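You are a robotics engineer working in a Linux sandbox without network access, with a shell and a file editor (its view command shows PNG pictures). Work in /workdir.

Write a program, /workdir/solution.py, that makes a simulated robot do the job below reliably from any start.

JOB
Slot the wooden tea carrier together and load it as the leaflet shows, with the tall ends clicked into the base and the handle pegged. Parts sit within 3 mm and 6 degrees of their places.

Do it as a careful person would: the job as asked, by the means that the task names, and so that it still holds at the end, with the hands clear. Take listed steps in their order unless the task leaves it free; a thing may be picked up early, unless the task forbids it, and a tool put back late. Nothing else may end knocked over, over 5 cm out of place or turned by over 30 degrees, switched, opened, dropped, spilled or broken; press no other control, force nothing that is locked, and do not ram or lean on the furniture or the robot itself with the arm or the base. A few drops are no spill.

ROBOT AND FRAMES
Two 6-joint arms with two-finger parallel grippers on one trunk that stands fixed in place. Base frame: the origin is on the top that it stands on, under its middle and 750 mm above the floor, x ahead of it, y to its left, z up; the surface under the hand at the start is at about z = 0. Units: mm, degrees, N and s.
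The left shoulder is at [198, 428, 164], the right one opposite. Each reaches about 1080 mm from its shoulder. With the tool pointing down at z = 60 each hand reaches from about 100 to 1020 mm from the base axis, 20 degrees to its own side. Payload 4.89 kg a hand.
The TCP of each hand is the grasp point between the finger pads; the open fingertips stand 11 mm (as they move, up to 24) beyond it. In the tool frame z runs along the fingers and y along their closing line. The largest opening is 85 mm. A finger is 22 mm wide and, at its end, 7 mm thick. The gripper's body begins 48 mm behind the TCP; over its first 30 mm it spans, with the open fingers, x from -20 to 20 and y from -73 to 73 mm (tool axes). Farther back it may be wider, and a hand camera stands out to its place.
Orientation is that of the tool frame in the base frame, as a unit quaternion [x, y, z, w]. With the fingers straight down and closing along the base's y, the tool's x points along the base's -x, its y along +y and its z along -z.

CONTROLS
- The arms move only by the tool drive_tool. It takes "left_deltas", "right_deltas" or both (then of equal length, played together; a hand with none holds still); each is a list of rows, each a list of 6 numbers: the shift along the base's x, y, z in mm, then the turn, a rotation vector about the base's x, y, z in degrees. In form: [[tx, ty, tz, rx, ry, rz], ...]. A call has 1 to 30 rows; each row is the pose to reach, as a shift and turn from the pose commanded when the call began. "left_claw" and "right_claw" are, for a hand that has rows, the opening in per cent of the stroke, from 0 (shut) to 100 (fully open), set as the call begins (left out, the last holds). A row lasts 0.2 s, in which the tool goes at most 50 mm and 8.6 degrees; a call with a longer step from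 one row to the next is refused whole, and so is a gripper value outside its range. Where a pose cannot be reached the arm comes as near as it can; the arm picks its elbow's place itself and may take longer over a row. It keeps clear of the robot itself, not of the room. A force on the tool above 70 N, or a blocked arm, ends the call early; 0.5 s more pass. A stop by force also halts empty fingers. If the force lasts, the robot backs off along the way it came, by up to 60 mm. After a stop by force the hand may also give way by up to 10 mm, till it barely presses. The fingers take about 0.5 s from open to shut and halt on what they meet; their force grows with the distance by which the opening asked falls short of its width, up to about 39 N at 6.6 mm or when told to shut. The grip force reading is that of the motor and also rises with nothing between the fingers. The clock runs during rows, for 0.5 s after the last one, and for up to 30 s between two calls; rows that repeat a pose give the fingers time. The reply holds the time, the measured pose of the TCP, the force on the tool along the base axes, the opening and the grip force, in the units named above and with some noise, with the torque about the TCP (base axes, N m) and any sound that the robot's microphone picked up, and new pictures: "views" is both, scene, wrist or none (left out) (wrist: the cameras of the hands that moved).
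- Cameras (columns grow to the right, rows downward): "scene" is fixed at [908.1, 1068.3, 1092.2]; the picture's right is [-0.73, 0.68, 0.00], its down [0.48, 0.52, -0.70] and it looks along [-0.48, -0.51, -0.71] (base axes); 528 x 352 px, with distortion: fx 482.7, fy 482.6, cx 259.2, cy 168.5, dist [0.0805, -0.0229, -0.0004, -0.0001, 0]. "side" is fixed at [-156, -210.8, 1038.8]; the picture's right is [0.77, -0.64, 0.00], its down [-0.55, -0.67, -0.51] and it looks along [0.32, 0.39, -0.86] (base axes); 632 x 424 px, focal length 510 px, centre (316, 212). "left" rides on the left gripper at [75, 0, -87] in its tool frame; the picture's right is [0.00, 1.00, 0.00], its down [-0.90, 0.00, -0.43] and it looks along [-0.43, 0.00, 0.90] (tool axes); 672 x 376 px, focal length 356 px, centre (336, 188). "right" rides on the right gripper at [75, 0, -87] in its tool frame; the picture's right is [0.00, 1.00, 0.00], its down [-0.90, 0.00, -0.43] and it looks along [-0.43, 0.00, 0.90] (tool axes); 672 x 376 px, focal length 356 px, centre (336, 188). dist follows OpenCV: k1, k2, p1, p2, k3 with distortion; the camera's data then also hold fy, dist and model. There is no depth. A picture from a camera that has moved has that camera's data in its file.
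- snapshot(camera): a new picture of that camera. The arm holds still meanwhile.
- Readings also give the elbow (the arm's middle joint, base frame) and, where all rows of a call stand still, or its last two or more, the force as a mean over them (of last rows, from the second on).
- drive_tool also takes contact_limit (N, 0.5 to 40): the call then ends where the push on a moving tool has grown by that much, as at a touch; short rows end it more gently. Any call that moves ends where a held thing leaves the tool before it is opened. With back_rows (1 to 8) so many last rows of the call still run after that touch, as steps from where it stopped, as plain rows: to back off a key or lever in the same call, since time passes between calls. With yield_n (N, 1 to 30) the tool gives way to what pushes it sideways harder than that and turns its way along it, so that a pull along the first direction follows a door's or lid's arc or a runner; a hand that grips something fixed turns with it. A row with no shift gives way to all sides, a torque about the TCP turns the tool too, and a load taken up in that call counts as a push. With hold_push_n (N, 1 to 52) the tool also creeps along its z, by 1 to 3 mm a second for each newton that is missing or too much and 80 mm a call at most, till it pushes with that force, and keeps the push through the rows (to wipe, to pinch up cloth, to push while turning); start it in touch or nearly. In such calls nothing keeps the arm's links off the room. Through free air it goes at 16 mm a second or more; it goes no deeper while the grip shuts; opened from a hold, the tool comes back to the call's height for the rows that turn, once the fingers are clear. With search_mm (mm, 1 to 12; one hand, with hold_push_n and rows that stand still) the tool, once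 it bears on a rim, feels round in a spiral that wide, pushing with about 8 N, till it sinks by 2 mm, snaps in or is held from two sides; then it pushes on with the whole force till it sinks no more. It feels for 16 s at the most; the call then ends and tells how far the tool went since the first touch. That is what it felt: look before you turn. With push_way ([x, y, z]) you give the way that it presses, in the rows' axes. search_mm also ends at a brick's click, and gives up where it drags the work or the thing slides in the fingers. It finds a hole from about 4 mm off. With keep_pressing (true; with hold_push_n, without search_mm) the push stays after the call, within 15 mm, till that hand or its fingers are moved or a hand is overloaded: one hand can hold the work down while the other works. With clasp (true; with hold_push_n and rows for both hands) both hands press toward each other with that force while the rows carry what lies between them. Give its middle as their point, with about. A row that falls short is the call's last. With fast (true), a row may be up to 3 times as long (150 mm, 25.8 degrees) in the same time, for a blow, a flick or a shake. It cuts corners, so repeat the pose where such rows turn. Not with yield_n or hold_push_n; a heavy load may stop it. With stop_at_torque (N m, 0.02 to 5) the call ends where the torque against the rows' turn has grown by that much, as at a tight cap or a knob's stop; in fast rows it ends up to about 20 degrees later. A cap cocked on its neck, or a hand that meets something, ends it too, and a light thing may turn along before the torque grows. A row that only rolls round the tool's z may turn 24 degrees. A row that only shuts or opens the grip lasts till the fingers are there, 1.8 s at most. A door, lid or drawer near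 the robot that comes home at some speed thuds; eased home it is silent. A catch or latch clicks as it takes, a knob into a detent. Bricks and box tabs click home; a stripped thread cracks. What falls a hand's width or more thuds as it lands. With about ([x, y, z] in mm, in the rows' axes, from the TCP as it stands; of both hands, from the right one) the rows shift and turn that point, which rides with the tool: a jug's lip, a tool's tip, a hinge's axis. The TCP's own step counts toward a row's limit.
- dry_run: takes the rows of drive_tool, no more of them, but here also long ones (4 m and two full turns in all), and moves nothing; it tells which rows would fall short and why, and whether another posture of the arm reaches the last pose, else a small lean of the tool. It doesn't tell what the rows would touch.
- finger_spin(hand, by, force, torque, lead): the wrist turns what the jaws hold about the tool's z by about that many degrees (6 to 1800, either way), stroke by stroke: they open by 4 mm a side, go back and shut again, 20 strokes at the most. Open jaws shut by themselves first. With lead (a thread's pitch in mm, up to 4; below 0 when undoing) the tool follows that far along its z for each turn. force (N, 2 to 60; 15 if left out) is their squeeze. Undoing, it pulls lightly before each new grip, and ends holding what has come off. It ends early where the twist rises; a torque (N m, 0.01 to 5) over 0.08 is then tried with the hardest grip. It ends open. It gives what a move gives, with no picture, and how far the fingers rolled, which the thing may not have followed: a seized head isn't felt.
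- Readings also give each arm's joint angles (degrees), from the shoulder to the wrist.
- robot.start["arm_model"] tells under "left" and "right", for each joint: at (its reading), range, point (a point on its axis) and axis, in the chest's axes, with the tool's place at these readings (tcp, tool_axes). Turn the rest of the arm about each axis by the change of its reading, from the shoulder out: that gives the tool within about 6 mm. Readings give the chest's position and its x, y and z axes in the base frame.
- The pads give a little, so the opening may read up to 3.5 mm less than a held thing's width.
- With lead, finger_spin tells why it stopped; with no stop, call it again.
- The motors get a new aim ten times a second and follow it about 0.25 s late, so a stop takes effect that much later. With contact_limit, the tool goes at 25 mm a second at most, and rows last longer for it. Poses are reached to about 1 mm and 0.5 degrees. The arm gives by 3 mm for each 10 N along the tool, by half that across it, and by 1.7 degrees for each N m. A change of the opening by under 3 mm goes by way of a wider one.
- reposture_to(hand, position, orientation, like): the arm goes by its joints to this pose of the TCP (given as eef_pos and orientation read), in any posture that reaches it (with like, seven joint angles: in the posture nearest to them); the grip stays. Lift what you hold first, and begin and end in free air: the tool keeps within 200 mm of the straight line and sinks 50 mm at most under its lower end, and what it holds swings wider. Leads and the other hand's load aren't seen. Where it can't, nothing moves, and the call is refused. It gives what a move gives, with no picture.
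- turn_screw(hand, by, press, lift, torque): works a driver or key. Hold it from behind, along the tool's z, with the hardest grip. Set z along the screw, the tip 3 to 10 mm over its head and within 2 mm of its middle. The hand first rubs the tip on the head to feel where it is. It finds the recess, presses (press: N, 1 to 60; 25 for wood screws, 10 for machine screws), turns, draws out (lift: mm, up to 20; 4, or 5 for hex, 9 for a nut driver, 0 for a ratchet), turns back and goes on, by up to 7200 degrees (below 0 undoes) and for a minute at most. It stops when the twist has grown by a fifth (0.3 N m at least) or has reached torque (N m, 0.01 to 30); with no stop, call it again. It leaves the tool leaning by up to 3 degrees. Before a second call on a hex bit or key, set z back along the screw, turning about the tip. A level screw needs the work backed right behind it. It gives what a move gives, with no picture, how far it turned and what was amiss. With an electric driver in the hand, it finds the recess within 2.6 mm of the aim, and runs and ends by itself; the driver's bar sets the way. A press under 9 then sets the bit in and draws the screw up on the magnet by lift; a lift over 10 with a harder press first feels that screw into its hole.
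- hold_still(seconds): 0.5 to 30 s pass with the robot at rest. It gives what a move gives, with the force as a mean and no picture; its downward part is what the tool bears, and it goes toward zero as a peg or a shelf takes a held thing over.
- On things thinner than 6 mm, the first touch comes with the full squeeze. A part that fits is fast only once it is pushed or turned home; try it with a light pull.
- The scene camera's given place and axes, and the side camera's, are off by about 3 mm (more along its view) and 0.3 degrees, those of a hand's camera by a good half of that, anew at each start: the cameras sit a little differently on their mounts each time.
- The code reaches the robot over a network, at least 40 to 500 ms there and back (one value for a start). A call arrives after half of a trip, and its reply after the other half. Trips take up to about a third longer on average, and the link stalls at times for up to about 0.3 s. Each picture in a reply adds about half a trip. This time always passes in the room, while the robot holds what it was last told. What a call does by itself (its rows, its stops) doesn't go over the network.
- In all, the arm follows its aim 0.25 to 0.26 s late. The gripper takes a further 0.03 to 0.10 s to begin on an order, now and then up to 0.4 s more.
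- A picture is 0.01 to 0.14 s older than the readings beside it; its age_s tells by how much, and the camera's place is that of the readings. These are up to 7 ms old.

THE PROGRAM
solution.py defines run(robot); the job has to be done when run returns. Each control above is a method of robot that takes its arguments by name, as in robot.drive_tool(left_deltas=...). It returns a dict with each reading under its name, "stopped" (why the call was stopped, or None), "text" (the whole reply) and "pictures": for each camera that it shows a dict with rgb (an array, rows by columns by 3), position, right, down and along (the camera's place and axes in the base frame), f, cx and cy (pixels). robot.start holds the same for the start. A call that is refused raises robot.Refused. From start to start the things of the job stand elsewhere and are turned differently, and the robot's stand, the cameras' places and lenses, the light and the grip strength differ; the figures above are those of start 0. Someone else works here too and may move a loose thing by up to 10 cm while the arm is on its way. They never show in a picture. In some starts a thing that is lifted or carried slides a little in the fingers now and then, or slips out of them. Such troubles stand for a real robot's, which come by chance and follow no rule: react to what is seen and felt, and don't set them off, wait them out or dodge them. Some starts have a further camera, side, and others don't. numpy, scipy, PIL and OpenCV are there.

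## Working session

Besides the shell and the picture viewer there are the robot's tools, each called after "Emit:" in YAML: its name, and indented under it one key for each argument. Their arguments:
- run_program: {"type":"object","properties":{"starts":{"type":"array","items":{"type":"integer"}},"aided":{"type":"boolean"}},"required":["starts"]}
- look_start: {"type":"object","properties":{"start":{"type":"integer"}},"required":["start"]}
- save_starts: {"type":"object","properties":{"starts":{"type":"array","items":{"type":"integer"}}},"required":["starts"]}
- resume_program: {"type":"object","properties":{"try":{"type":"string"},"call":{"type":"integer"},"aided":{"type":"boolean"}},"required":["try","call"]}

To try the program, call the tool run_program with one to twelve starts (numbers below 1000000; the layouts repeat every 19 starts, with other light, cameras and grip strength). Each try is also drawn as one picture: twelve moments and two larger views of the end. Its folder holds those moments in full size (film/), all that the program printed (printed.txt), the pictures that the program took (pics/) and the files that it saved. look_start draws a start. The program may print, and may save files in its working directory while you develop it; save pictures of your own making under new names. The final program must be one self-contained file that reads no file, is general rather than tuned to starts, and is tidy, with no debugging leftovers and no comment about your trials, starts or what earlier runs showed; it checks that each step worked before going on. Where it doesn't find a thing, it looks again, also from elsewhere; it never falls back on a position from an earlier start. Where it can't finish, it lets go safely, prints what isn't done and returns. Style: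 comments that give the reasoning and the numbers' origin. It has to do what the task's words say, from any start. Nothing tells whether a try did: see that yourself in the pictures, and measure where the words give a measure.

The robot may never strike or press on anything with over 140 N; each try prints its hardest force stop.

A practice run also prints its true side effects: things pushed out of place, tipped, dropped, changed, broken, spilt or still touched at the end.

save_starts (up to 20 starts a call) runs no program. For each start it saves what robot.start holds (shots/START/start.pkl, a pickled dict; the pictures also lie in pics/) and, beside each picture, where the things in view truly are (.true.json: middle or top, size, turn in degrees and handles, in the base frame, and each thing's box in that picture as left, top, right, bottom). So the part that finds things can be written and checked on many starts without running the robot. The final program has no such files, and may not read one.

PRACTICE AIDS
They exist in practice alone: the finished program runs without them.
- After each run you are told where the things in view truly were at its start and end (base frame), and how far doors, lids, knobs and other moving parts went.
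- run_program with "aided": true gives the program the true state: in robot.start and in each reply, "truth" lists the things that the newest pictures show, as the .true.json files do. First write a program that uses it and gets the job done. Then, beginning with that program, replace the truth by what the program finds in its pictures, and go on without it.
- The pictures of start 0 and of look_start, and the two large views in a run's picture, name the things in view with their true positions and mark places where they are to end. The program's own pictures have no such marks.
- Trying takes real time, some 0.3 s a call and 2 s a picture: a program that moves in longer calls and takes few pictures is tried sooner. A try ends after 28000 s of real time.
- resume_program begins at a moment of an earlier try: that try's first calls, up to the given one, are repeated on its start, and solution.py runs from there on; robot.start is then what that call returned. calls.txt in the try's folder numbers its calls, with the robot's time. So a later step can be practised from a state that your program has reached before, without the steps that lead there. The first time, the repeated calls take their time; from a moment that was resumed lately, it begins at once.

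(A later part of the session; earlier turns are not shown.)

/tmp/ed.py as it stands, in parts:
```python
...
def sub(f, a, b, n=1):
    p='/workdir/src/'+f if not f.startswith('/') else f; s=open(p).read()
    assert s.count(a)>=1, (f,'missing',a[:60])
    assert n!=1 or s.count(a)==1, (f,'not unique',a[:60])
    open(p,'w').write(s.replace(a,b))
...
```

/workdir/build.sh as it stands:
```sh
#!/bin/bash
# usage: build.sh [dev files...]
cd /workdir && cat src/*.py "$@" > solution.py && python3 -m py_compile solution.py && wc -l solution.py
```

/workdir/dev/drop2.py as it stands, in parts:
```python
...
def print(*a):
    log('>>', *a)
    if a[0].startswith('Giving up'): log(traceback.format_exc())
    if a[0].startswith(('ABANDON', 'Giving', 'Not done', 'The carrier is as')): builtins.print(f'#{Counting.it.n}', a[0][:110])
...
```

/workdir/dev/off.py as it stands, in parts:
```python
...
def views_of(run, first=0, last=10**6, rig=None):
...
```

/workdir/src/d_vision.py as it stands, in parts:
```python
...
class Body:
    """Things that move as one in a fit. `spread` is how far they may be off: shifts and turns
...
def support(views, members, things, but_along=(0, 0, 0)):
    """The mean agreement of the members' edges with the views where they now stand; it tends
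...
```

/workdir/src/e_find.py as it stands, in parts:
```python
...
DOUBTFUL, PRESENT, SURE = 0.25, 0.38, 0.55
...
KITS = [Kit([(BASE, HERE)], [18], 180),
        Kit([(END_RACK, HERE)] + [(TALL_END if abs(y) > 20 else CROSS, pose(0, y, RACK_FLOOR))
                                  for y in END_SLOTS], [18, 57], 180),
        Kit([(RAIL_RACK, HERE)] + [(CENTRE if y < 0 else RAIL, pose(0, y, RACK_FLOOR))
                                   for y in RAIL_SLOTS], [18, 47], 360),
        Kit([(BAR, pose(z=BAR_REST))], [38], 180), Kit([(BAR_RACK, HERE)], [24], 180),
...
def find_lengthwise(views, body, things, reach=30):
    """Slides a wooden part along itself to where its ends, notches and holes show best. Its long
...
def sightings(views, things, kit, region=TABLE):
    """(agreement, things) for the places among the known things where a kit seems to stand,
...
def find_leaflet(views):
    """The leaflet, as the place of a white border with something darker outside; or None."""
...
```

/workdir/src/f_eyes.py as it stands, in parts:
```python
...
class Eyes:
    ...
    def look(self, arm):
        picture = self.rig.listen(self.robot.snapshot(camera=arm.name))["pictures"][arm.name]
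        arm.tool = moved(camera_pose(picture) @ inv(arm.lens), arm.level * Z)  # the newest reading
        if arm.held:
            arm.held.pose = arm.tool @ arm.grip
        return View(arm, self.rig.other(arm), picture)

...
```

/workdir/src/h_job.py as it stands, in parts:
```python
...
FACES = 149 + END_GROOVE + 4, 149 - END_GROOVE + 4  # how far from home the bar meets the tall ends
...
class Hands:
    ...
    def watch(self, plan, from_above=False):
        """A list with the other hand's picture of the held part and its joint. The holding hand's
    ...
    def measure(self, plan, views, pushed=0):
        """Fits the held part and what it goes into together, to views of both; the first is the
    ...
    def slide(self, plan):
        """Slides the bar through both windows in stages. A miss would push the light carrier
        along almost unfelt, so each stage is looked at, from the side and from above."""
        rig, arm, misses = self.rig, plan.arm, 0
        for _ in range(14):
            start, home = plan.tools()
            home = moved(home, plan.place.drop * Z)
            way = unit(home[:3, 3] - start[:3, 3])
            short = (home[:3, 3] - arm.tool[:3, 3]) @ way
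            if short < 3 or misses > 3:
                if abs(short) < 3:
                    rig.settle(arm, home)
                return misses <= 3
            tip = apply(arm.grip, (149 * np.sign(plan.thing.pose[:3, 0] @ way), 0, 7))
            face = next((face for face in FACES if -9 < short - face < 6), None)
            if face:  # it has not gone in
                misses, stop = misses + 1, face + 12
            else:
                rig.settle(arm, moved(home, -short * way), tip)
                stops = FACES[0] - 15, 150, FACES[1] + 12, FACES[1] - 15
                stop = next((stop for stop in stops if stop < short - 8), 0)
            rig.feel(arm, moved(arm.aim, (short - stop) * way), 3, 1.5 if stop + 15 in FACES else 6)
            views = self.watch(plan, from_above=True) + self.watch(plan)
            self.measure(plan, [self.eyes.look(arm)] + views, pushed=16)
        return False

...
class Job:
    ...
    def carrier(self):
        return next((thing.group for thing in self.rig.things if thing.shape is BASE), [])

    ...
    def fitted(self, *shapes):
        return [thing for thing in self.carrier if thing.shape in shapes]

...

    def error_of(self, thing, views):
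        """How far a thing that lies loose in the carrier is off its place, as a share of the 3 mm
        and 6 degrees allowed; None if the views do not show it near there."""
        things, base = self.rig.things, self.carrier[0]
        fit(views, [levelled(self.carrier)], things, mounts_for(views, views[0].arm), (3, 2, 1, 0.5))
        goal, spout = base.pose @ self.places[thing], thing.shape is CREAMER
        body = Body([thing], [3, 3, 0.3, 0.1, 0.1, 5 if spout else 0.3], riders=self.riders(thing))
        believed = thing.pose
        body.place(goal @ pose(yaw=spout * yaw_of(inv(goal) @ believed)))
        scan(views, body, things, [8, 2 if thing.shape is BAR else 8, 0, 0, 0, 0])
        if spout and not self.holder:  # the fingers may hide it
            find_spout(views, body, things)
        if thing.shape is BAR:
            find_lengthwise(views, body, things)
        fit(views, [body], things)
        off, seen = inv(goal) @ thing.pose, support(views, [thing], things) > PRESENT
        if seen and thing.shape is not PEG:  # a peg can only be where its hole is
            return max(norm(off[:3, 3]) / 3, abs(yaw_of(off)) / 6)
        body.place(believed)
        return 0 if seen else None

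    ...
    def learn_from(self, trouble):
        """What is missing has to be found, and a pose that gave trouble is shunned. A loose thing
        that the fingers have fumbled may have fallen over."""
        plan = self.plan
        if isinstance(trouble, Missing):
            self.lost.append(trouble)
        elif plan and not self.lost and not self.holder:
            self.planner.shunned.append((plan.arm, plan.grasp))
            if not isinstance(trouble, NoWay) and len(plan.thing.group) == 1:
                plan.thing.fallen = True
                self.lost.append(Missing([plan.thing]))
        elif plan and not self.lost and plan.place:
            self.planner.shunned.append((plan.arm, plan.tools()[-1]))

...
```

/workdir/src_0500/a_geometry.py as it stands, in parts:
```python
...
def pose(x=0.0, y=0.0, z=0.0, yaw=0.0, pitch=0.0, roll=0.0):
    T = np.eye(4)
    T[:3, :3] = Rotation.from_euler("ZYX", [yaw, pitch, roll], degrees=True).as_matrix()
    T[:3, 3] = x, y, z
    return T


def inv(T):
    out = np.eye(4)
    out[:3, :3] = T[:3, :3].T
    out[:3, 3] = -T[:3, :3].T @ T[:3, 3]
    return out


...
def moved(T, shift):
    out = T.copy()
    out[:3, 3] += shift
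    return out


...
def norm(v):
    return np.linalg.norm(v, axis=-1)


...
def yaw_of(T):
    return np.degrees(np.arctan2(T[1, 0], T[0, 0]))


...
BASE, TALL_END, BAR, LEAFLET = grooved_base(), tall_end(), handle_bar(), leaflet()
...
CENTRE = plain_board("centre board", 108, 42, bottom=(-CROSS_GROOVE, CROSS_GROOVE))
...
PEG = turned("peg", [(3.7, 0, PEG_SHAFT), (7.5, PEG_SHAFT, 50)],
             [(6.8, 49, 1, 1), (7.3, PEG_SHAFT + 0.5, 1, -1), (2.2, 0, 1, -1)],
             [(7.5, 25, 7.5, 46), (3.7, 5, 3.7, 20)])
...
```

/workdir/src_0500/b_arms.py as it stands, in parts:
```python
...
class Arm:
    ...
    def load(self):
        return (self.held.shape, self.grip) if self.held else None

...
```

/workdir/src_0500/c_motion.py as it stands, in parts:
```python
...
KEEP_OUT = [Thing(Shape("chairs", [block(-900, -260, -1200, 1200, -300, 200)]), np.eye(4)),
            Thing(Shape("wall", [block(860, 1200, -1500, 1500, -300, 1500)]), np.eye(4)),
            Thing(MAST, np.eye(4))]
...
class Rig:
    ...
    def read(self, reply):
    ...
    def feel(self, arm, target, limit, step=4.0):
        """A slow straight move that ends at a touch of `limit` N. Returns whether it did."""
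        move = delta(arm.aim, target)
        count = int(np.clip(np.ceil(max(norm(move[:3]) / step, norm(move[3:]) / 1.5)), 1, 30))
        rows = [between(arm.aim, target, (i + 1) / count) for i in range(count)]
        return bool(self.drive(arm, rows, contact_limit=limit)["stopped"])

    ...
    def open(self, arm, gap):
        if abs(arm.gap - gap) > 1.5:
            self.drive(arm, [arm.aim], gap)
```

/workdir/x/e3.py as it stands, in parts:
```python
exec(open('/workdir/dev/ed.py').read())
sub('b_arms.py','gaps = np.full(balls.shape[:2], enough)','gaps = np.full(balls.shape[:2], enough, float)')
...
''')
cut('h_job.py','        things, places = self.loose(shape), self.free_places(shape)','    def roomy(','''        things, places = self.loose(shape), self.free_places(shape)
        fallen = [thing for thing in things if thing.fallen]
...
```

```bash
cd /workdir; dev/lg.sh 038_start113 268 296 330 | grep -v "snap" | cut -c1-330 | head -30; sed -n 1,346p src/c_motion.py | sed -n 60,346p
```

```text
 #268 t509 l 4 [405.4 558. 68.5] F [-0.4 -0.7 -0.8] gap 18.1 
 #269 t510 l 5 [405.5 556.5 189.2] F [ 0.1 0.3 -0.7] gap 18.1 
== step at #269 real 533s cpu 37s
 #270 t516 l 24 [ 299.4 -273.2 189.9] F [-0.4 0.5 0.3] gap 18.1 
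 confirm base False [0. 0. 0.] 0.0
 #272 t521 r 17 [ -65.9 -197.2 550.2] F [ 0.3 0.4 -0.1] gap 16.3 
 #273 t525 r 17 [179.2 -75. 577.7] F [-1. -0.5 0.1] gap 16.3 
 #274 t530 r 17 [356.2 149.2 367.8] F [-0.3 0.1 -0.2] gap 16.3 
 confirm base True [ 0.8 -0.4 -0. ] 0.73
 #276 t534 r 26 [412.4 -37.7 495.5] F [-0.3 0.3 -0.8] gap 16.3 right hand out of reach, approached as far as the arm can: row 14 (row 14: the arm would meet the other arm; short by 7.0 mm and 2.0 degrees) 
 #277 t536 r 6 [466.8 -0.9 435.9] F [-0.2 0.5 -0.2] gap 16.3 
>> Trouble: the right hand fell short of [ 141. -211. 642.].
== step at #277 real 561s cpu 38s
 #278 t541 r 19 [ 140.7 -208.8 639.4] F [-0.2 -0.1 -0.7] gap 16.3 
 #279 t542 l 1 [ 299.3 -272.4 190.3] F [ 0.5 0.7 -0.8] gap 18.1 
 confirm base False [0. 0. 0.] 0.0
 #281 t547 r 18 [ 436.6 -349.2 412.9] F [ 0.4 0. -1.2] gap 16.3 
 #282 t551 r 17 [ 484.1 -467.6 332.6] F [-0.4 0.1 -0.6] gap 16.3 
 #283 t555 r 17 [354.6 150.8 368.8] F [-0.1 0.7 0. ] gap 16.3 
 confirm base True [-0.1 -0.1 -0.1] 0.73
 #285 t560 r 26 [410.5 -35.7 497.5] F [-0.2 0.1 0.3] gap 16.3 right hand out of reach, approached as far as the arm can: row 14 (row 14: the arm would meet the other arm; short by 7.0 mm and 2.0 degrees) 
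 #286 t562 r 6 [468.7 -1. 434.7] F [ 0.2 0.2 -0.2] gap 16.3 
>> Trouble: the right hand fell short of [ 141. -211. 642.].
== step at #286 real 593s cpu 39s
 #287 t566 r 19 [ 143. -211.1 639.6] F [0. 0.4 0.7] gap 16.3 
 #288 t572 l 24 [404.2 538.2 190.9] F [ 0.6 0.9 -0.3] gap 18.1 
 confirm bar rack True [ 0.5 -0. -0. ] 0.74
 #290 t574 l 6 [404.3 537. 85.3] F [ 0.2 0.4 -0.5] gap 18.1 
 #291 t576 l 3 {'cl': 3} [405. 537.5 65.8] F [ 0.1 -0.6 0. ] gap 18.1 
 #292 t581 r 22 [400.5 403.3 218.1] F [ 0.4 -1.1 0.1] gap 16.3 
    """The two arms among the things on the table."""

    def __init__(self, robot):
        self.robot, start = robot, robot.start
        chest = np.array(start["chest position"])
        self.arms = [Arm(name, start["arm_model"][name], chest) for name in ("left", "right")]
        self.things = []
        self.clicks = 0  # the catches that were heard to take, less those heard to let go
        self.random = np.random.default_rng(0)
        self.read(start)
        for arm in self.arms:
            arm.aim = arm.tool
            arm.lens = inv(arm.tool) @ camera_pose(start["pictures"][arm.name])

    def other(self, arm):
        return self.arms[arm is self.arms[0]]

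    def listen(self, reply):
        for line in reply.get("text", "").splitlines():
            if line.startswith("heard"):
                self.clicks += line.count("snap") - line.count("pop")
        return reply

    def read(self, reply):
        for arm in self.arms:
            arm.tool = np.eye(4)
            arm.tool[:3, :3] = Rotation.from_quat(reply[arm.name + "_orientation"]).as_matrix()
            arm.tool[:3, 3] = reply[arm.name + "_eef_pos"] + arm.level * Z
            arm.q = np.delete(reply[arm.name + "_joint angles"], 2)
            arm.gap = min(reply[arm.name + "_finger_gap"], OPEN)
            arm.force = np.array(reply[arm.name + "_force"])
            arm.torque = np.array(reply[arm.name + "_wrist_torque"])
            if arm.held:
                arm.held.pose = arm.tool @ arm.grip
        return reply

    # --- room ---

    def slack(self, arm, q, run=None, partner=None):
        """For rows of angles, the clearance beyond what is needed; below 0 they are not free.

        Without a run, the hand is as it is now and needs room to travel. `partner` gives
        the other arm's balls where it is not to be taken as it stands.
        """
        run = run or Run(None, arm.gap, arm.load, margin=TRAVEL_MARGIN)
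        other = self.other(arm)
        (column, upper, fore, wrist), tools = arm.link_balls(q)
        hand, load = arm.carried_balls(tools, run.gap, run.load)
        links, end = np.concatenate([upper, fore, wrist], 1), np.concatenate([hand, load], 1)
        trunk = np.concatenate([column, upper], 1)
        things = [thing for thing in self.things if thing not in (arm.held, other.held)]
        partner = other.all_balls(other.q) if partner is None else partner
        bounds = [thing for thing in KEEP_OUT if thing not in run.bearing]
        gaps = [gaps_to(things, links) - 8,
                gaps_to([t for t in things if t not in run.gripped], hand) - run.margin,
                gaps_to([t for t in things if t not in (*run.gripped, *run.bearing)], load)
                - run.margin,
                gaps_to(KEEP_OUT, links) - 24,
                np.minimum(gaps_to(KEEP_OUT, hand), gaps_to(bounds, load)) - run.margin - 5,
                gaps_between(hand, trunk) - run.guard,
                gaps_between(np.concatenate([fore, wrist], 1), column) - run.guard,
                gaps_between(end, fore) - 10,
                gaps_between(np.concatenate([links, hand], 1), partner) - run.guard,
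                np.minimum(gaps_between(load, trunk), gaps_between(load, partner)) - run.margin - 5,
                (links[..., 2] - links[..., 3]).min(1) - 20,
                (hand[..., 2] - hand[..., 3]).min(1) - min(run.margin, 10) + 1]
        if run.load:
            middle = (tools @ run.load[1])[:, 0] @ np.r_[run.load[0].middle, 1]
            gaps += [middle - TABLE_X[0], TABLE_X[1] - middle]
            if not run.bearing:
                gaps.append((load[..., 2] - load[..., 3]).min(1) - run.margin)
        return np.min(gaps, 0)

    def least_slack(self, arm):
        """A plan that was free for a thing on the table has to hold when it sits a little
        differently in the hand; the last part of its way is made by feel."""
        return -4.0 if arm.held else 0.0

    def room_for(self, arm, runs, partner=None):
        """The least slack along the runs, or the first found to be too little; -inf where the arm
        cannot follow them."""
        angles = [arm.solve(sweep(run.poses)) for run in runs]
        if any(np.isnan(q).any() or np.abs(np.diff(q, axis=0)).max(initial=0) > 40 for q in angles):
            return -np.inf
        least = np.inf
        for run, q in zip(runs, angles):
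            for part in (q[-1:], q[:-1]):  # the end is the likeliest to be tight
                if len(part) and least >= self.least_slack(arm):
                    least = min(least, self.slack(arm, part, run, partner).min())
        return least

    @contextlib.contextmanager
    def imagining(self, without=(), besides=()):
        """Plans for a while as if some things were gone, or others there."""
        things = self.things
        self.things = [thing for thing in things if thing not in without] + list(besides)
        try:
            yield
        finally:
            self.things = things

    def touching(self, thing):
        """A thing and those that it stands on or leans against, as nearly as they can be seen."""
        return [other for other in self.things + KEEP_OUT if gaps_to([other], thing.balls[None])[0] < 4 + 3 * thing.fallen]

    def post(self, arm):
        """The balls of an arm that stay where they are however it moves."""
        return arm.link_balls(arm.q)[0][0][0]

    # --- planning ---

    def free(self, arm, path, allowance):
        """Whether a path of straight legs in joint space is free."""
        for start, end in zip(path, path[1:]):
            q = beads(start, end, 3.0)
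            for part in (q[1::5], np.delete(q, np.s_[1::5], 0)):
                if not len(part):
                    continue
                # An end that is itself tight may be left or neared, but not made tighter.
                allowed = np.min([np.where(norm(part - at) < 25, spare, 0) for at, spare in allowance], 0)
                if (self.slack(arm, part) < allowed).any():
                    return False
        return True

    def route(self, arm, goal, wander):
        """Joint angles from here to the goal: straight, else up and over, else with the swing of
        the first joint apart, else by wandering."""
        start = arm.q
        allowance = [(q, min(self.slack(arm, q)[0] - 2, 0)) for q in (start, goal)]
        if self.free(arm, [start, goal], allowance):
            return [start, goal]
        ends = arm.tools(np.array([start, goal]))
        detours = [arm.solve([moved(T, max(height - T[2, 3], 0) * Z) for T in ends])
                   for height in (300, 380, 460, 540)]
        detours += [[np.r_[start[0], goal[1:]]], [np.r_[goal[0], start[1:]]]]
        for detour in detours:
            path = [start, *detour, goal]
            if not np.isnan(detour).any() and self.free(arm, path, allowance):
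                return path
        trees = [[start]], [[goal]]  # each entry is a path from the tree's root
        for turn in range(wander):
            heading, out = np.radians(self.random.uniform(-180, 180)), self.random.uniform(250, 700)
            spot = arm.hub + out * np.array([np.cos(heading), np.sin(heading), 0])
            q = arm.solve(tool_at(*spot[:2], self.random.uniform(250, 600),
                                  self.random.uniform(-180, 180)))[0]
            if np.isnan(q[0]) or self.slack(arm, q)[0] < 0:
                continue
            reached = []
            for tree in trees:
                near = sorted(tree, key=lambda path: norm(path[-1] - q))[:3]
                path = next((p for p in near if self.free(arm, [p[-1], q], allowance)), None)
                if path:
                    tree.append(path + [q])
                    reached.append(path)
            if len(reached) == 2:
                return reached[0] + [q] + reached[1][::-1]
        return None

    def rests(self, arm):
        """Joint angles in which the idle arm can wait, the nearest first."""
        swings = sorted(range(-160, 161, 16), key=lambda swing: abs(swing - arm.q[0]))
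        return [np.r_[swing, TUCKED] for swing in swings]

    def clear_of(self, arm, runs):
        """A test of whether the other arm, at given angles, leaves this one room for the runs."""
        angles = np.vstack([arm.solve(sweep(run.poses, 30, 10)) for run in runs])
        body = arm.bare_balls(angles, max(run.gap for run in runs))
        loads = [arm.carried_balls(sweep(run.poses, 30, 10), run.gap, run.load)[1] for run in runs]

        def clear(q):
            partner = self.other(arm).all_balls(q)
            return (gaps_between(body, partner).min() > runs[0].guard + 2
                    and all(gaps_between(load, partner).min() > 9 for load in loads))

        return clear

    def rests_for(self, arm, runs):
        """Yields the other arm's rests that leave this one room for the runs."""
        other, clear = self.other(arm), self.clear_of(arm, runs)
        for q in self.rests(other):
            if clear(q) and self.slack(other, q, partner=self.post(arm))[0] >= 0:
                yield q

    def way_to(self, arm, goal, rests, wander):
        """(arm, path) for the other arm to one of its rests, and for this one to the goal."""
        other = self.other(arm)
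        here = other.q
        for rest in rests:
            if rest is here or self.slack(other, rest)[0] >= 0:
                aside = [here] if rest is here else self.route(other, rest, wander // 4)
                if aside:
                    other.q = rest
                    path = self.route(arm, goal, wander)
                    other.q = here
                    if path:
                        return [(other, aside), (arm, path)]
                wander //= 2
        return None

    def travel(self, arm, target, runs=(), alone=False):
        """Takes the hand through free air to a pose. Unless it is to move alone, the other arm
        is tucked away where it leaves room for the way there and for the runs that follow."""
        goal, here = arm.solve(target)[0], arm.q
        runs = runs or [Run([target], arm.gap, arm.load)]
        if self.room_for(arm, runs, None if alone else self.post(self.other(arm))) < self.least_slack(arm):
            raise NoWay(f"no room for the {arm.name} hand at {target[:3, 3].round()}")
        rests = [self.other(arm).q] if alone else list(self.rests_for(arm, runs))
        # An arm that stands in the other's way steps aside first: low if it has a load to keep.
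        low = (-10, 95, 85, 90, here[5]) if arm.held else TUCKED
        steps = [] if alone else [np.r_[here[0] + swing, low] for swing in (0, -30, 30, -60, 60)]
        for step, wander in [(here, 0), *((q, 0) for q in steps), (here, 120)]:
            if step is here or abs(step[0]) < 160 and self.slack(arm, step)[0] >= 0:
                aside = [here] if step is here else self.route(arm, step, 0)
                arm.q = step
                paths = aside and self.way_to(arm, goal, rests, wander)
                arm.q = here
                if paths:
                    for mover, path in [(arm, aside), *paths]:
                        self.follow(mover, path)
                    return
        raise NoWay(f"no free way for the {arm.name} hand to {target[:3, 3].round()}")

    # --- driving ---

    def drive(self, arm, poses, opening=None, **options):
        """One call of drive_tool through the poses. Returns its reply."""
        options[arm.name + "_deltas"] = [delta(arm.aim, T).tolist() for T in poses]
        if opening is not None:
            options[arm.name + "_claw"] = float(np.clip(100 * opening / OPEN, 0, 100))
        passed = [hand.held.middle for hand in self.arms if hand.held]
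        try:
            reply = self.read(self.listen(self.robot.drive_tool(**options)))
        except self.robot.Refused as refusal:
            raise NoWay(f"the robot refused a move: {refusal}") from refusal
        # Rows count from the pose last commanded. After a stop that is where the tool stands.
        arm.aim = poses[-1]
        if reply["stopped"] or "hold_push_n" in options or "out of reach" in reply["text"]:
            arm.aim = arm.tool
        for hand in self.arms:
            if hand.held and (hand.gap < 0.6 * hand.held_width or "left the tool" in str(reply["stopped"])):
                thing, hand.held = hand.held, None
                thing.fallen = True
                raise Missing([thing], f"the {thing.name} slipped out of the {hand.name} hand", passed)
        if "left the tool" in str(reply["stopped"]):  # the late word of a loss that was already felt
            return self.drive(arm, poses, opening, **options)
        if "out of reach" in reply["text"] and not reply["stopped"] and norm(delta(poses[-1], arm.tool)) > 3:
            raise NoWay(f"the {arm.name} hand fell short of {poses[-1][:3, 3].round()}")
        return reply

    def drive_all(self, arm, poses):
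        """Drives through free air; anything that stops the hand there is a trouble."""
        turn = sum(norm(delta(a, b)[3:]) for a, b in zip([arm.aim, *poses], poses))
        most = 30 if turn < 170 else 21  # a rotation vector stands for half a turn at most
        for part in np.array_split(np.array(poses), int(np.ceil(len(poses) / most))):
            reply = self.drive(arm, part)
            if reply["stopped"]:
                raise Trouble(f"the {arm.name} hand was stopped on its way: {reply['stopped']}")

    def follow(self, arm, path):
        poses = []
        for start, end in zip(path, path[1:]):
            if np.abs(end - start).max() < 0.6:
                continue
            tools = arm.tools(np.linspace(start, end, 40))
            steps = np.array([delta(a, b) for a, b in zip(tools, tools[1:])])
            rows = np.r_[0, np.cumsum(np.max([norm(steps[:, :3]) / ROW_SHIFT, norm(steps[:, 3:]) / ROW_TURN,
                                              np.full(39, np.abs(end - start).max() / 39 / 14)], 0))]
            shares = np.interp(eased(rows[-1]) * rows[-1], rows, np.linspace(0, 1, 40))
            poses += list(arm.tools(start + shares[:, None] * (end - start)))
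        passed = [arm.aim, *poses]
        try:
            if poses:
                self.drive_all(arm, poses)
        except NoWay:  # where the guard has stopped an arm, it refuses nearly all but the way back
            reached = np.argmin([norm(delta(T, arm.tool)) for T in poses])
            self.drive_all(arm, sweep([arm.tool, *passed[reached::-1][:3]], 30, 6)[1:])
            raise

    def line(self, arm, *targets, speed=ROW_SHIFT):
        """Straight moves through free air, with rows of `speed` mm at most."""
        poses = []
        for start, end in zip([arm.aim, *targets], targets):
            step = delta(start, end)
            length = max(norm(step[:3]) / speed, norm(step[3:]) / ROW_TURN, 0.01)
            poses += [between(start, end, share) for share in eased(length)]
        self.drive_all(arm, poses)
```

```bash
cd /workdir; cat > /tmp/e4.py <<'E'
exec(open('/workdir/dev/ed.py').read())
sub('h_job.py','''        along almost unfelt, so each stage is looked at, from the side and from above."""
        rig, arm, misses = self.rig, plan.arm, 0
''','''        along almost unfelt, so each stage is looked at, from the side and from above. Rubbing in
        a window stops it too, so after each stop the short stages get 1 N more, up to 6."""
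        rig, arm, misses, push = self.rig, plan.arm, 0, 3
''')
sub('h_job.py','if -9 < short - face < 6)','if -9 < short - face < 3)')
sub('h_job.py','''            rig.feel(arm, moved(arm.aim, (short - stop) * way), 3, 1.5 if stop + 15 in FACES else 6)
            views = self.watch(plan, from_above=True) + self.watch(plan)
            self.measure(plan, [self.eyes.look(arm)] + views, pushed=16)
''','''            length, step = short - stop, 1.5 if stop + 15 in FACES else 6
            if rig.feel(arm, moved(arm.aim, length * way), 6 if face else push if length < 33 else 3, step):
                push = min(push + 1, 6)
            views = self.watch(plan, from_above=True) + self.watch(plan)
            self.measure(plan, [self.eyes.look(arm)] + views, pushed=16 if push == 3 else 32)
''')
E
python /tmp/e4.py; sed -n 1,60p src/c_motion.py | grep -n "guard\|MARGIN\|NEAR_ROBOT\|ROOMY\|BRUSH"; grep -n "def ways_down" -A40 src/g_plan.py
```

```text
8:TRAVEL_MARGIN = 20.0   # to things, for fast moves: these cut corners by some 10 mm
9:ROBOT_MARGIN = 26.0    # the robot's own guard stops the arm at about 20 mm by this model
54:    def __init__(self, poses, gap, load=None, gripped=(), bearing=(), margin=2.0, guard=ROBOT_MARGIN):
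56:        self.gripped, self.bearing, self.margin, self.guard = gripped, bearing, margin, guard
407:    def ways_down(self, arm, grip, places, tries):
408-        """Yields lists of plans, or None, for the held thing: to one of the places, else back on
409-        its rack or on the table to be taken anew, else to the other hand. At last it is just laid
410-        down with the fingers pointing at the table."""
411-        def put(places):
412-            plan = self.best_put(arm, thing, grip, places)[1] if places else None
413-            return plan and [plan]
414-
415-        thing = arm.held
416-        if tries < 2 and not grip.rough:
417-            yield put(places)
418-        if abs(grip.tool[2, 1]) < 0.5:  # else one finger would be under it
419-            yield put(self.slots(thing))
420-            yield put([] if thing.shape in BOARDS else self.spots(thing))
421-        if tries < 4 and places:
422-            yield self.meeting(arm, grip, places)
423-        yield put(self.spots(thing, FINGERS_DOWN @ arm.grip))
```

```bash
cd /workdir; grep -hE "error c[0-9]+ (cup|creamer|sugar|lid)" runs/038_start11[4-6]/log.txt | sed 's/  */ /g' | cut -c1-150 | head -44
```

```text
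 error c629 cup 2 0.24 [-0.5 0.5 0.1 0. ] sup 0.75 TRUE [ 75.6 -37.1 43. ] tilt 0 yaw -5 mine-true [ 0.1 -0.5 0. ] tilt 0.1
 error c662 cup 2 0.55 [ 0.5 -1.6 0.2 -0. ] sup 0.79 TRUE [-77.8 -36.2 43. ] tilt 0 yaw -36 mine-true [ 0.2 -0.6 0.2] tilt 0.1
 error c665 cup 3 0.56 [ 0.6 -1.5 0.2 -0. ] sup 0.81 TRUE [-77.8 -36.2 43. ] tilt 0 yaw -36 mine-true [ 0.2 -0.6 0.2] tilt 0.0
 error c680 cup 2 1.15 [ 0.7 -3.3 0.6 0. ] sup 0.54 TRUE [-79.1 -34.7 43. ] tilt 1 yaw -33 mine-true [-0.1 -1.3 0.7] tilt 0.1
 error c683 cup 2 0.21 [-0.2 -0.3 0.5 -0. ] sup 0.54 TRUE [-76. -35.6 43. ] tilt 1 yaw -33 mine-true [-0.1 -1.1 0.6] tilt 0.1
 error c688 cup 2 0.38 [-1.1 0.2 0.1 -0. ] sup 0.73 TRUE [-76. -35.6 43. ] tilt 0 yaw -33 mine-true [ 0.7 -0.5 0.1] tilt 0.0
 error c721 cup 2 0.81 [-1.5 -1.9 0.1 -0. ] sup 0.8 TRUE [-78.4 38.4 43. ] tilt 0 yaw 76 mine-true [ 0.1 -1. 0.1] tilt 0.0
 error c724 cup 3 0.81 [-1.5 -1.9 0.3 0. ] sup 0.78 TRUE [-78.4 38.4 43. ] tilt 0 yaw 76 mine-true [ 0.1 -1. 0.3] tilt 0.0
 error c738 cup 2 1.27 [-3.6 -1.1 0.6 0. ] sup 0.68 TRUE [-79.4 39.5 43. ] tilt 1 yaw 72 mine-true [0.8 0.1 0.8] tilt 0.2
 error c741 cup 2 0.24 [-0.3 0.2 0.6 0. ] sup 0.69 TRUE [-76.3 37.6 43. ] tilt 1 yaw 72 mine-true [ 0.5 -0.3 0.8] tilt 0.2
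 error c746 cup 2 0.47 [ 0.8 -1.1 0.2 0. ] sup 0.77 TRUE [-76.3 36.5 43. ] tilt 0 yaw 72 mine-true [-0.2 -0.7 0.1] tilt 0.0
 error c782 cup 2 0.37 [ 0.3 1. 0.3 -0. ] sup 0.7 TRUE [75.7 38.1 43. ] tilt 0 yaw -75 mine-true [-0.3 -0.3 0.2] tilt 0.1
 error c818 sugar pot 2 0.36 [0.9 0.4 0.4 0. ] sup 0.67 TRUE [ 0.5 -38. 38. ] tilt 0 yaw 84 mine-true [-0.6 -0. 0.3] tilt 0.2
 error c854 creamer 2 0.32 [-0.5 0.8 0. 0.1] sup 0.63 TRUE [-0.2 37.1 46. ] tilt 0 yaw 0 mine-true [-0.7 -0.5 0. ] tilt 0.0
 error c890 lid 2 0.6 [ 1. -1.5 -0.1 -0. ] sup 0.55 TRUE [ -0.7 -38.1 74. ] tilt 0 yaw 81 mine-true [-0.6 -0.3 -0.1] tilt 0.1
 error c893 lid 3 0.5 [ 1. -1. -0.4 -0. ] sup 0.56 TRUE [ -0.7 -38.1 74. ] tilt 0 yaw 81 mine-true [-0.1 -0.2 -0.4] tilt 0.1
 error c898 cup 2 0.19 [-0.4 0.4 -0. -0. ] sup 0.81 TRUE [ 75.6 -37.1 43. ] tilt 0 yaw -5 mine-true [ 0.1 -0.4 -0.1] tilt 0.0
 error c898 cup 2 0.35 [-1. 0.3 0. 0. ] sup 0.75 TRUE [-75.8 -36.1 43. ] tilt 0 yaw -33 mine-true [ 0.6 -0.2 0. ] tilt 0.0
 error c898 cup 2 0.44 [ 0.7 -1.1 -0.1 -0. ] sup 0.76 TRUE [-76.5 36. 43. ] tilt 0 yaw 72 mine-true [-0.1 -0.2 -0. ] tilt 0.0
 error c898 cup 2 0.39 [ 0.6 1. -0.1 0. ] sup 0.79 TRUE [75.6 38.1 43. ] tilt 0 yaw -75 mine-true [-0.2 -0.1 -0.1] tilt 0.0
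 error c898 creamer 2 0.34 [-0.2 1. 0.1 0.1] sup 0.61 TRUE [-1.4 37. 46. ] tilt 0 yaw 0 mine-true [ 0.5 -0.2 0.2] tilt 0.0
 error c898 lid 2 0.37 [ 0.8 -0.7 -0.1 -0. ] sup 0.54 TRUE [ -0.5 -38.1 74. ] tilt 0 yaw 81 mine-true [-0. 0.1 -0.1] tilt 0.0
 error c498 cup 2 0.65 [1.7 0.9 0. 0. ] sup 0.79 TRUE [76.4 38.4 43. ] tilt 0 yaw -7 mine-true [-0.1 0.4 -0.1] tilt 0.2
 error c501 cup 3 0.64 [1.7 0.9 0. 0. ] sup 0.81 TRUE [76.4 38.3 43. ] tilt 0 yaw -7 mine-true [-0.2 0.5 -0. ] tilt 0.1
 error c514 cup 2 0.84 [1.1 2.3 0.2 0. ] sup 0.64 TRUE [74.3 38.5 43. ] tilt 0 yaw -8 mine-true [0.2 0.5 0.3] tilt 0.1
 error c517 cup 2 0.08 [ 0.2 -0.1 0.2 0. ] sup 0.62 TRUE [76.3 36.5 43. ] tilt 0 yaw -8 mine-true [-0.1 0.6 0.2] tilt 0.1
 error c522 cup 2 0.08 [-0.1 0.2 0.1 0. ] sup 0.74 TRUE [76.3 36.4 43. ] tilt 0 yaw -8 mine-true [-0.5 0.7 0. ] tilt 0.1
 error c553 cup 2 1.02 [2. 2.3 0.1 0. ] sup 0.75 TRUE [ 72.7 -36.6 43. ] tilt 0 yaw -72 mine-true [0.5 0.9 0.1] tilt 0.1
 error c556 cup 3 1.03 [ 2. 2.3 0.1 -0. ] sup 0.73 TRUE [ 72.7 -36.6 43. ] tilt 0 yaw -72 mine-true [0.4 0.9 0.1] tilt 0.1
 error c570 cup 2 1.27 [-0.3 3.8 0.5 0. ] sup 0.63 TRUE [ 73.2 -37.6 43. ] tilt 1 yaw -76 mine-true [-0.7 -0.8 0.3] tilt 0.2
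 error c573 cup 2 0.21 [ 0.4 -0. 0.5 0. ] sup 0.61 TRUE [ 76.2 -35.7 43. ] tilt 1 yaw -76 mine-true [-0.3 -1.1 0.3] tilt 0.2
 error c578 cup 2 0.38 [ 1. -0.5 0.1 0. ] sup 0.72 TRUE [ 76.2 -34.8 43. ] tilt 0 yaw -75 mine-true [ 0.1 -1.3 -0.1] tilt 0.2
 error c611 cup 2 0.31 [ 0.9 -0.3 0. 0. ] sup 0.8 TRUE [-76.2 35.7 43. ] tilt 0 yaw 36 mine-true [ 0.2 0.4 -0. ] tilt 0.1
 error c642 cup 2 0.52 [-0.9 -1.3 0.2 -0. ] sup 0.71 TRUE [-77.3 -34.3 43. ] tilt 0 yaw 32 mine-true [ 0.6 -1.4 0.1] tilt 0.1
 error c676 sugar pot 2 0.52 [-0.6 -1.4 0.2 0. ] sup 0.64 TRUE [ 0.7 -37. 38. ] tilt 0 yaw 38 mine-true [0.8 0.2 0.2] tilt 0.1
 error c712 creamer 2 0.33 [-0.6 -0.7 -0.2 0.1] sup 0.57 TRUE [ 1.3 37. 46. ] tilt 0 yaw -1 mine-true [-0.5 -0.6 -0.2] tilt 0.0
 error c751 lid 2 0.67 [-0.3 -2. -0.1 -0. ] sup 0.51 TRUE [ 2.2 -37.1 74. ] tilt 0 yaw -47 mine-true [-0.2 -0.5 -0.2] tilt 0.2
 error c754 lid 3 0.69 [-0.2 -2.1 -0.1 0. ] sup 0.5 TRUE [ 2.2 -37.1 74. ] tilt 0 yaw -47 mine-true [-0.1 -0.3 -0.2] tilt 0.2
 error c766 lid 2 None [-0.7 -2.9 -0.2 0. ] sup 0.36 TRUE [ 2.2 -37.1 74. ] tilt 0 yaw -47 mine-true [ 0.8 -0.9 -0.3] tilt 0.4
 error c769 lid 2 None [-0. 0.1 0.7 0. ] sup 0.4 TRUE [ -0.8 -36. 74. ] tilt 0 yaw -47 mine-true [ 0.7 -1.3 0.6] tilt 0.4
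 error c774 lid 2 0.37 [ 0.8 0.8 -0.3 0. ] sup 0.45 TRUE [ -0.8 -36. 74. ] tilt 0 yaw -47 mine-true [-0. -0.5 -0.4] tilt 0.2
 error c784 cup 2 0.08 [ 0.1 0.2 -0.1 -0. ] sup 0.79 TRUE [75.8 37.3 43. ] tilt 0 yaw -8 mine-true [ 0.1 -0.1 -0.1] tilt 0.0
 error c784 cup 2 0.41 [ 1. -0.6 -0.2 -0. ] sup 0.78 TRUE [ 76.3 -34.7 43. ] tilt 0 yaw -75 mine-true [ 0.1 -1.2 -0.3] tilt 0.0
 error c784 cup 2 0.29 [ 0.8 -0.3 -0. -0. ] sup 0.79 TRUE [-76.2 35.7 43. ] tilt 0 yaw 36 mine-true [ 0.2 0.4 -0. ] tilt 0.1
```

```bash
cd /workdir; cat > /tmp/e5.py <<'E'
exec(open('/workdir/dev/ed.py').read())
sub('h_job.py','''    def error_of(self, thing, views):
        """How far a thing that lies loose in the carrier is off its place, as a share of the 3 mm
        and 6 degrees allowed; None if the views do not show it near there."""
''','''    def off_place(self, thing):
        """How far a thing is off its place in the carrier, as a share of the 3 mm and 6 degrees allowed."""
        off = inv(self.carrier[0].pose @ self.places[thing]) @ thing.pose
        return max(norm(off[:3, 3]) / 3, abs(yaw_of(off)) / 6)

    def error_of(self, thing, views):
        """Measures how far a loose thing is off its place; None if the views do not show it near there."""
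''')
sub('h_job.py','''        off, seen = inv(goal) @ thing.pose, support(views, [thing], things) > PRESENT
        if seen and thing.shape is not PEG:  # a peg can only be where its hole is
            return max(norm(off[:3, 3]) / 3, abs(yaw_of(off)) / 6)
''','''        seen = support(views, [thing], things) > PRESENT
        if seen and thing.shape is not PEG:  # a peg can only be where its hole is
            return self.off_place(thing)
''')
sub('h_job.py','''        that the fingers have fumbled may have fallen over."""
        plan = self.plan
''','''        that the fingers have fumbled may have fallen over, and a peg may have dragged the bar."""
        plan = self.plan
        self.errors.update({bar: self.off_place(bar) for bar in self.fitted(BAR)})
''')
E
python /tmp/e5.py; cat > /tmp/t1.py <<'E'
exec(open('/workdir/dev/off.py').read())
import multiprocessing as mp
cv2.setNumThreads(1)
def surv(run):
    rig,views=views_of(run,last=60); views=[views[k] for k in sorted(views)][:7]
    things=KEEP_OUT+[find_leaflet(views)]; out=[]
    T=[t for f in sorted(glob.glob(f'/workdir/runs/{run}/truth_*.pkl'),key=lambda f:int(f.split('_')[-1][:-4]))[:7] for t in load(f)]
    for kit in KITS[:4]:
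        s=sightings(views,things,kit)
        for c,g in s[:kit.number]: things+=g
    bar=g[0]; c=[t for t in things if t.shape is CENTRE][0]; find_lengthwise(views,Body([c]),things,21)
    tr=lambda x,n:(x.pose[:3,:3].T@(x.middle-[t for t in T if t['name']==n][0]['centre']))[:2]
    return run,round(s[0][0],2),tr(bar,'handle bar'),tr(c,'centre board')
with mp.Pool(2) as p:
    for r in p.map(surv,[f'038_start{n}' for n in range(113,125)],1): print(*r)
E
python /tmp/t1.py
```

```text
038_start113 0.78 [-1.04  0.42] [ 1.23 -1.8 ]
038_start114 0.81 [-2.44 -0.72] [-2.16  0.29]
038_start115 0.75 [0.4 0.6] [-0.05 -0.52]
038_start116 0.79 [ 1.5  -0.46] [ 0.21 -0.36]
038_start117 0.73 [0.95 0.12] [0.15 1.03]
038_start118 0.77 [1.22 2.26] [ 0.34 -1.  ]
038_start119 0.68 [ 0.23 -1.64] [2.03 0.31]
038_start120 0.76 [-0.33  1.3 ] [-2.03 -0.9 ]
038_start121 0.74 [3.99 1.86] [0.6  0.33]
038_start122 0.7 [-0.27 -0.99] [-1.16 -0.34]
038_start123 0.83 [-0.08  0.28] [ 2.49 -0.09]
038_start124 0.75 [ 1.39 -1.52] [1.43 2.34]
```

```bash
cd /workdir; ./build.sh dev/log.py
```

```text
3265 solution.py
```

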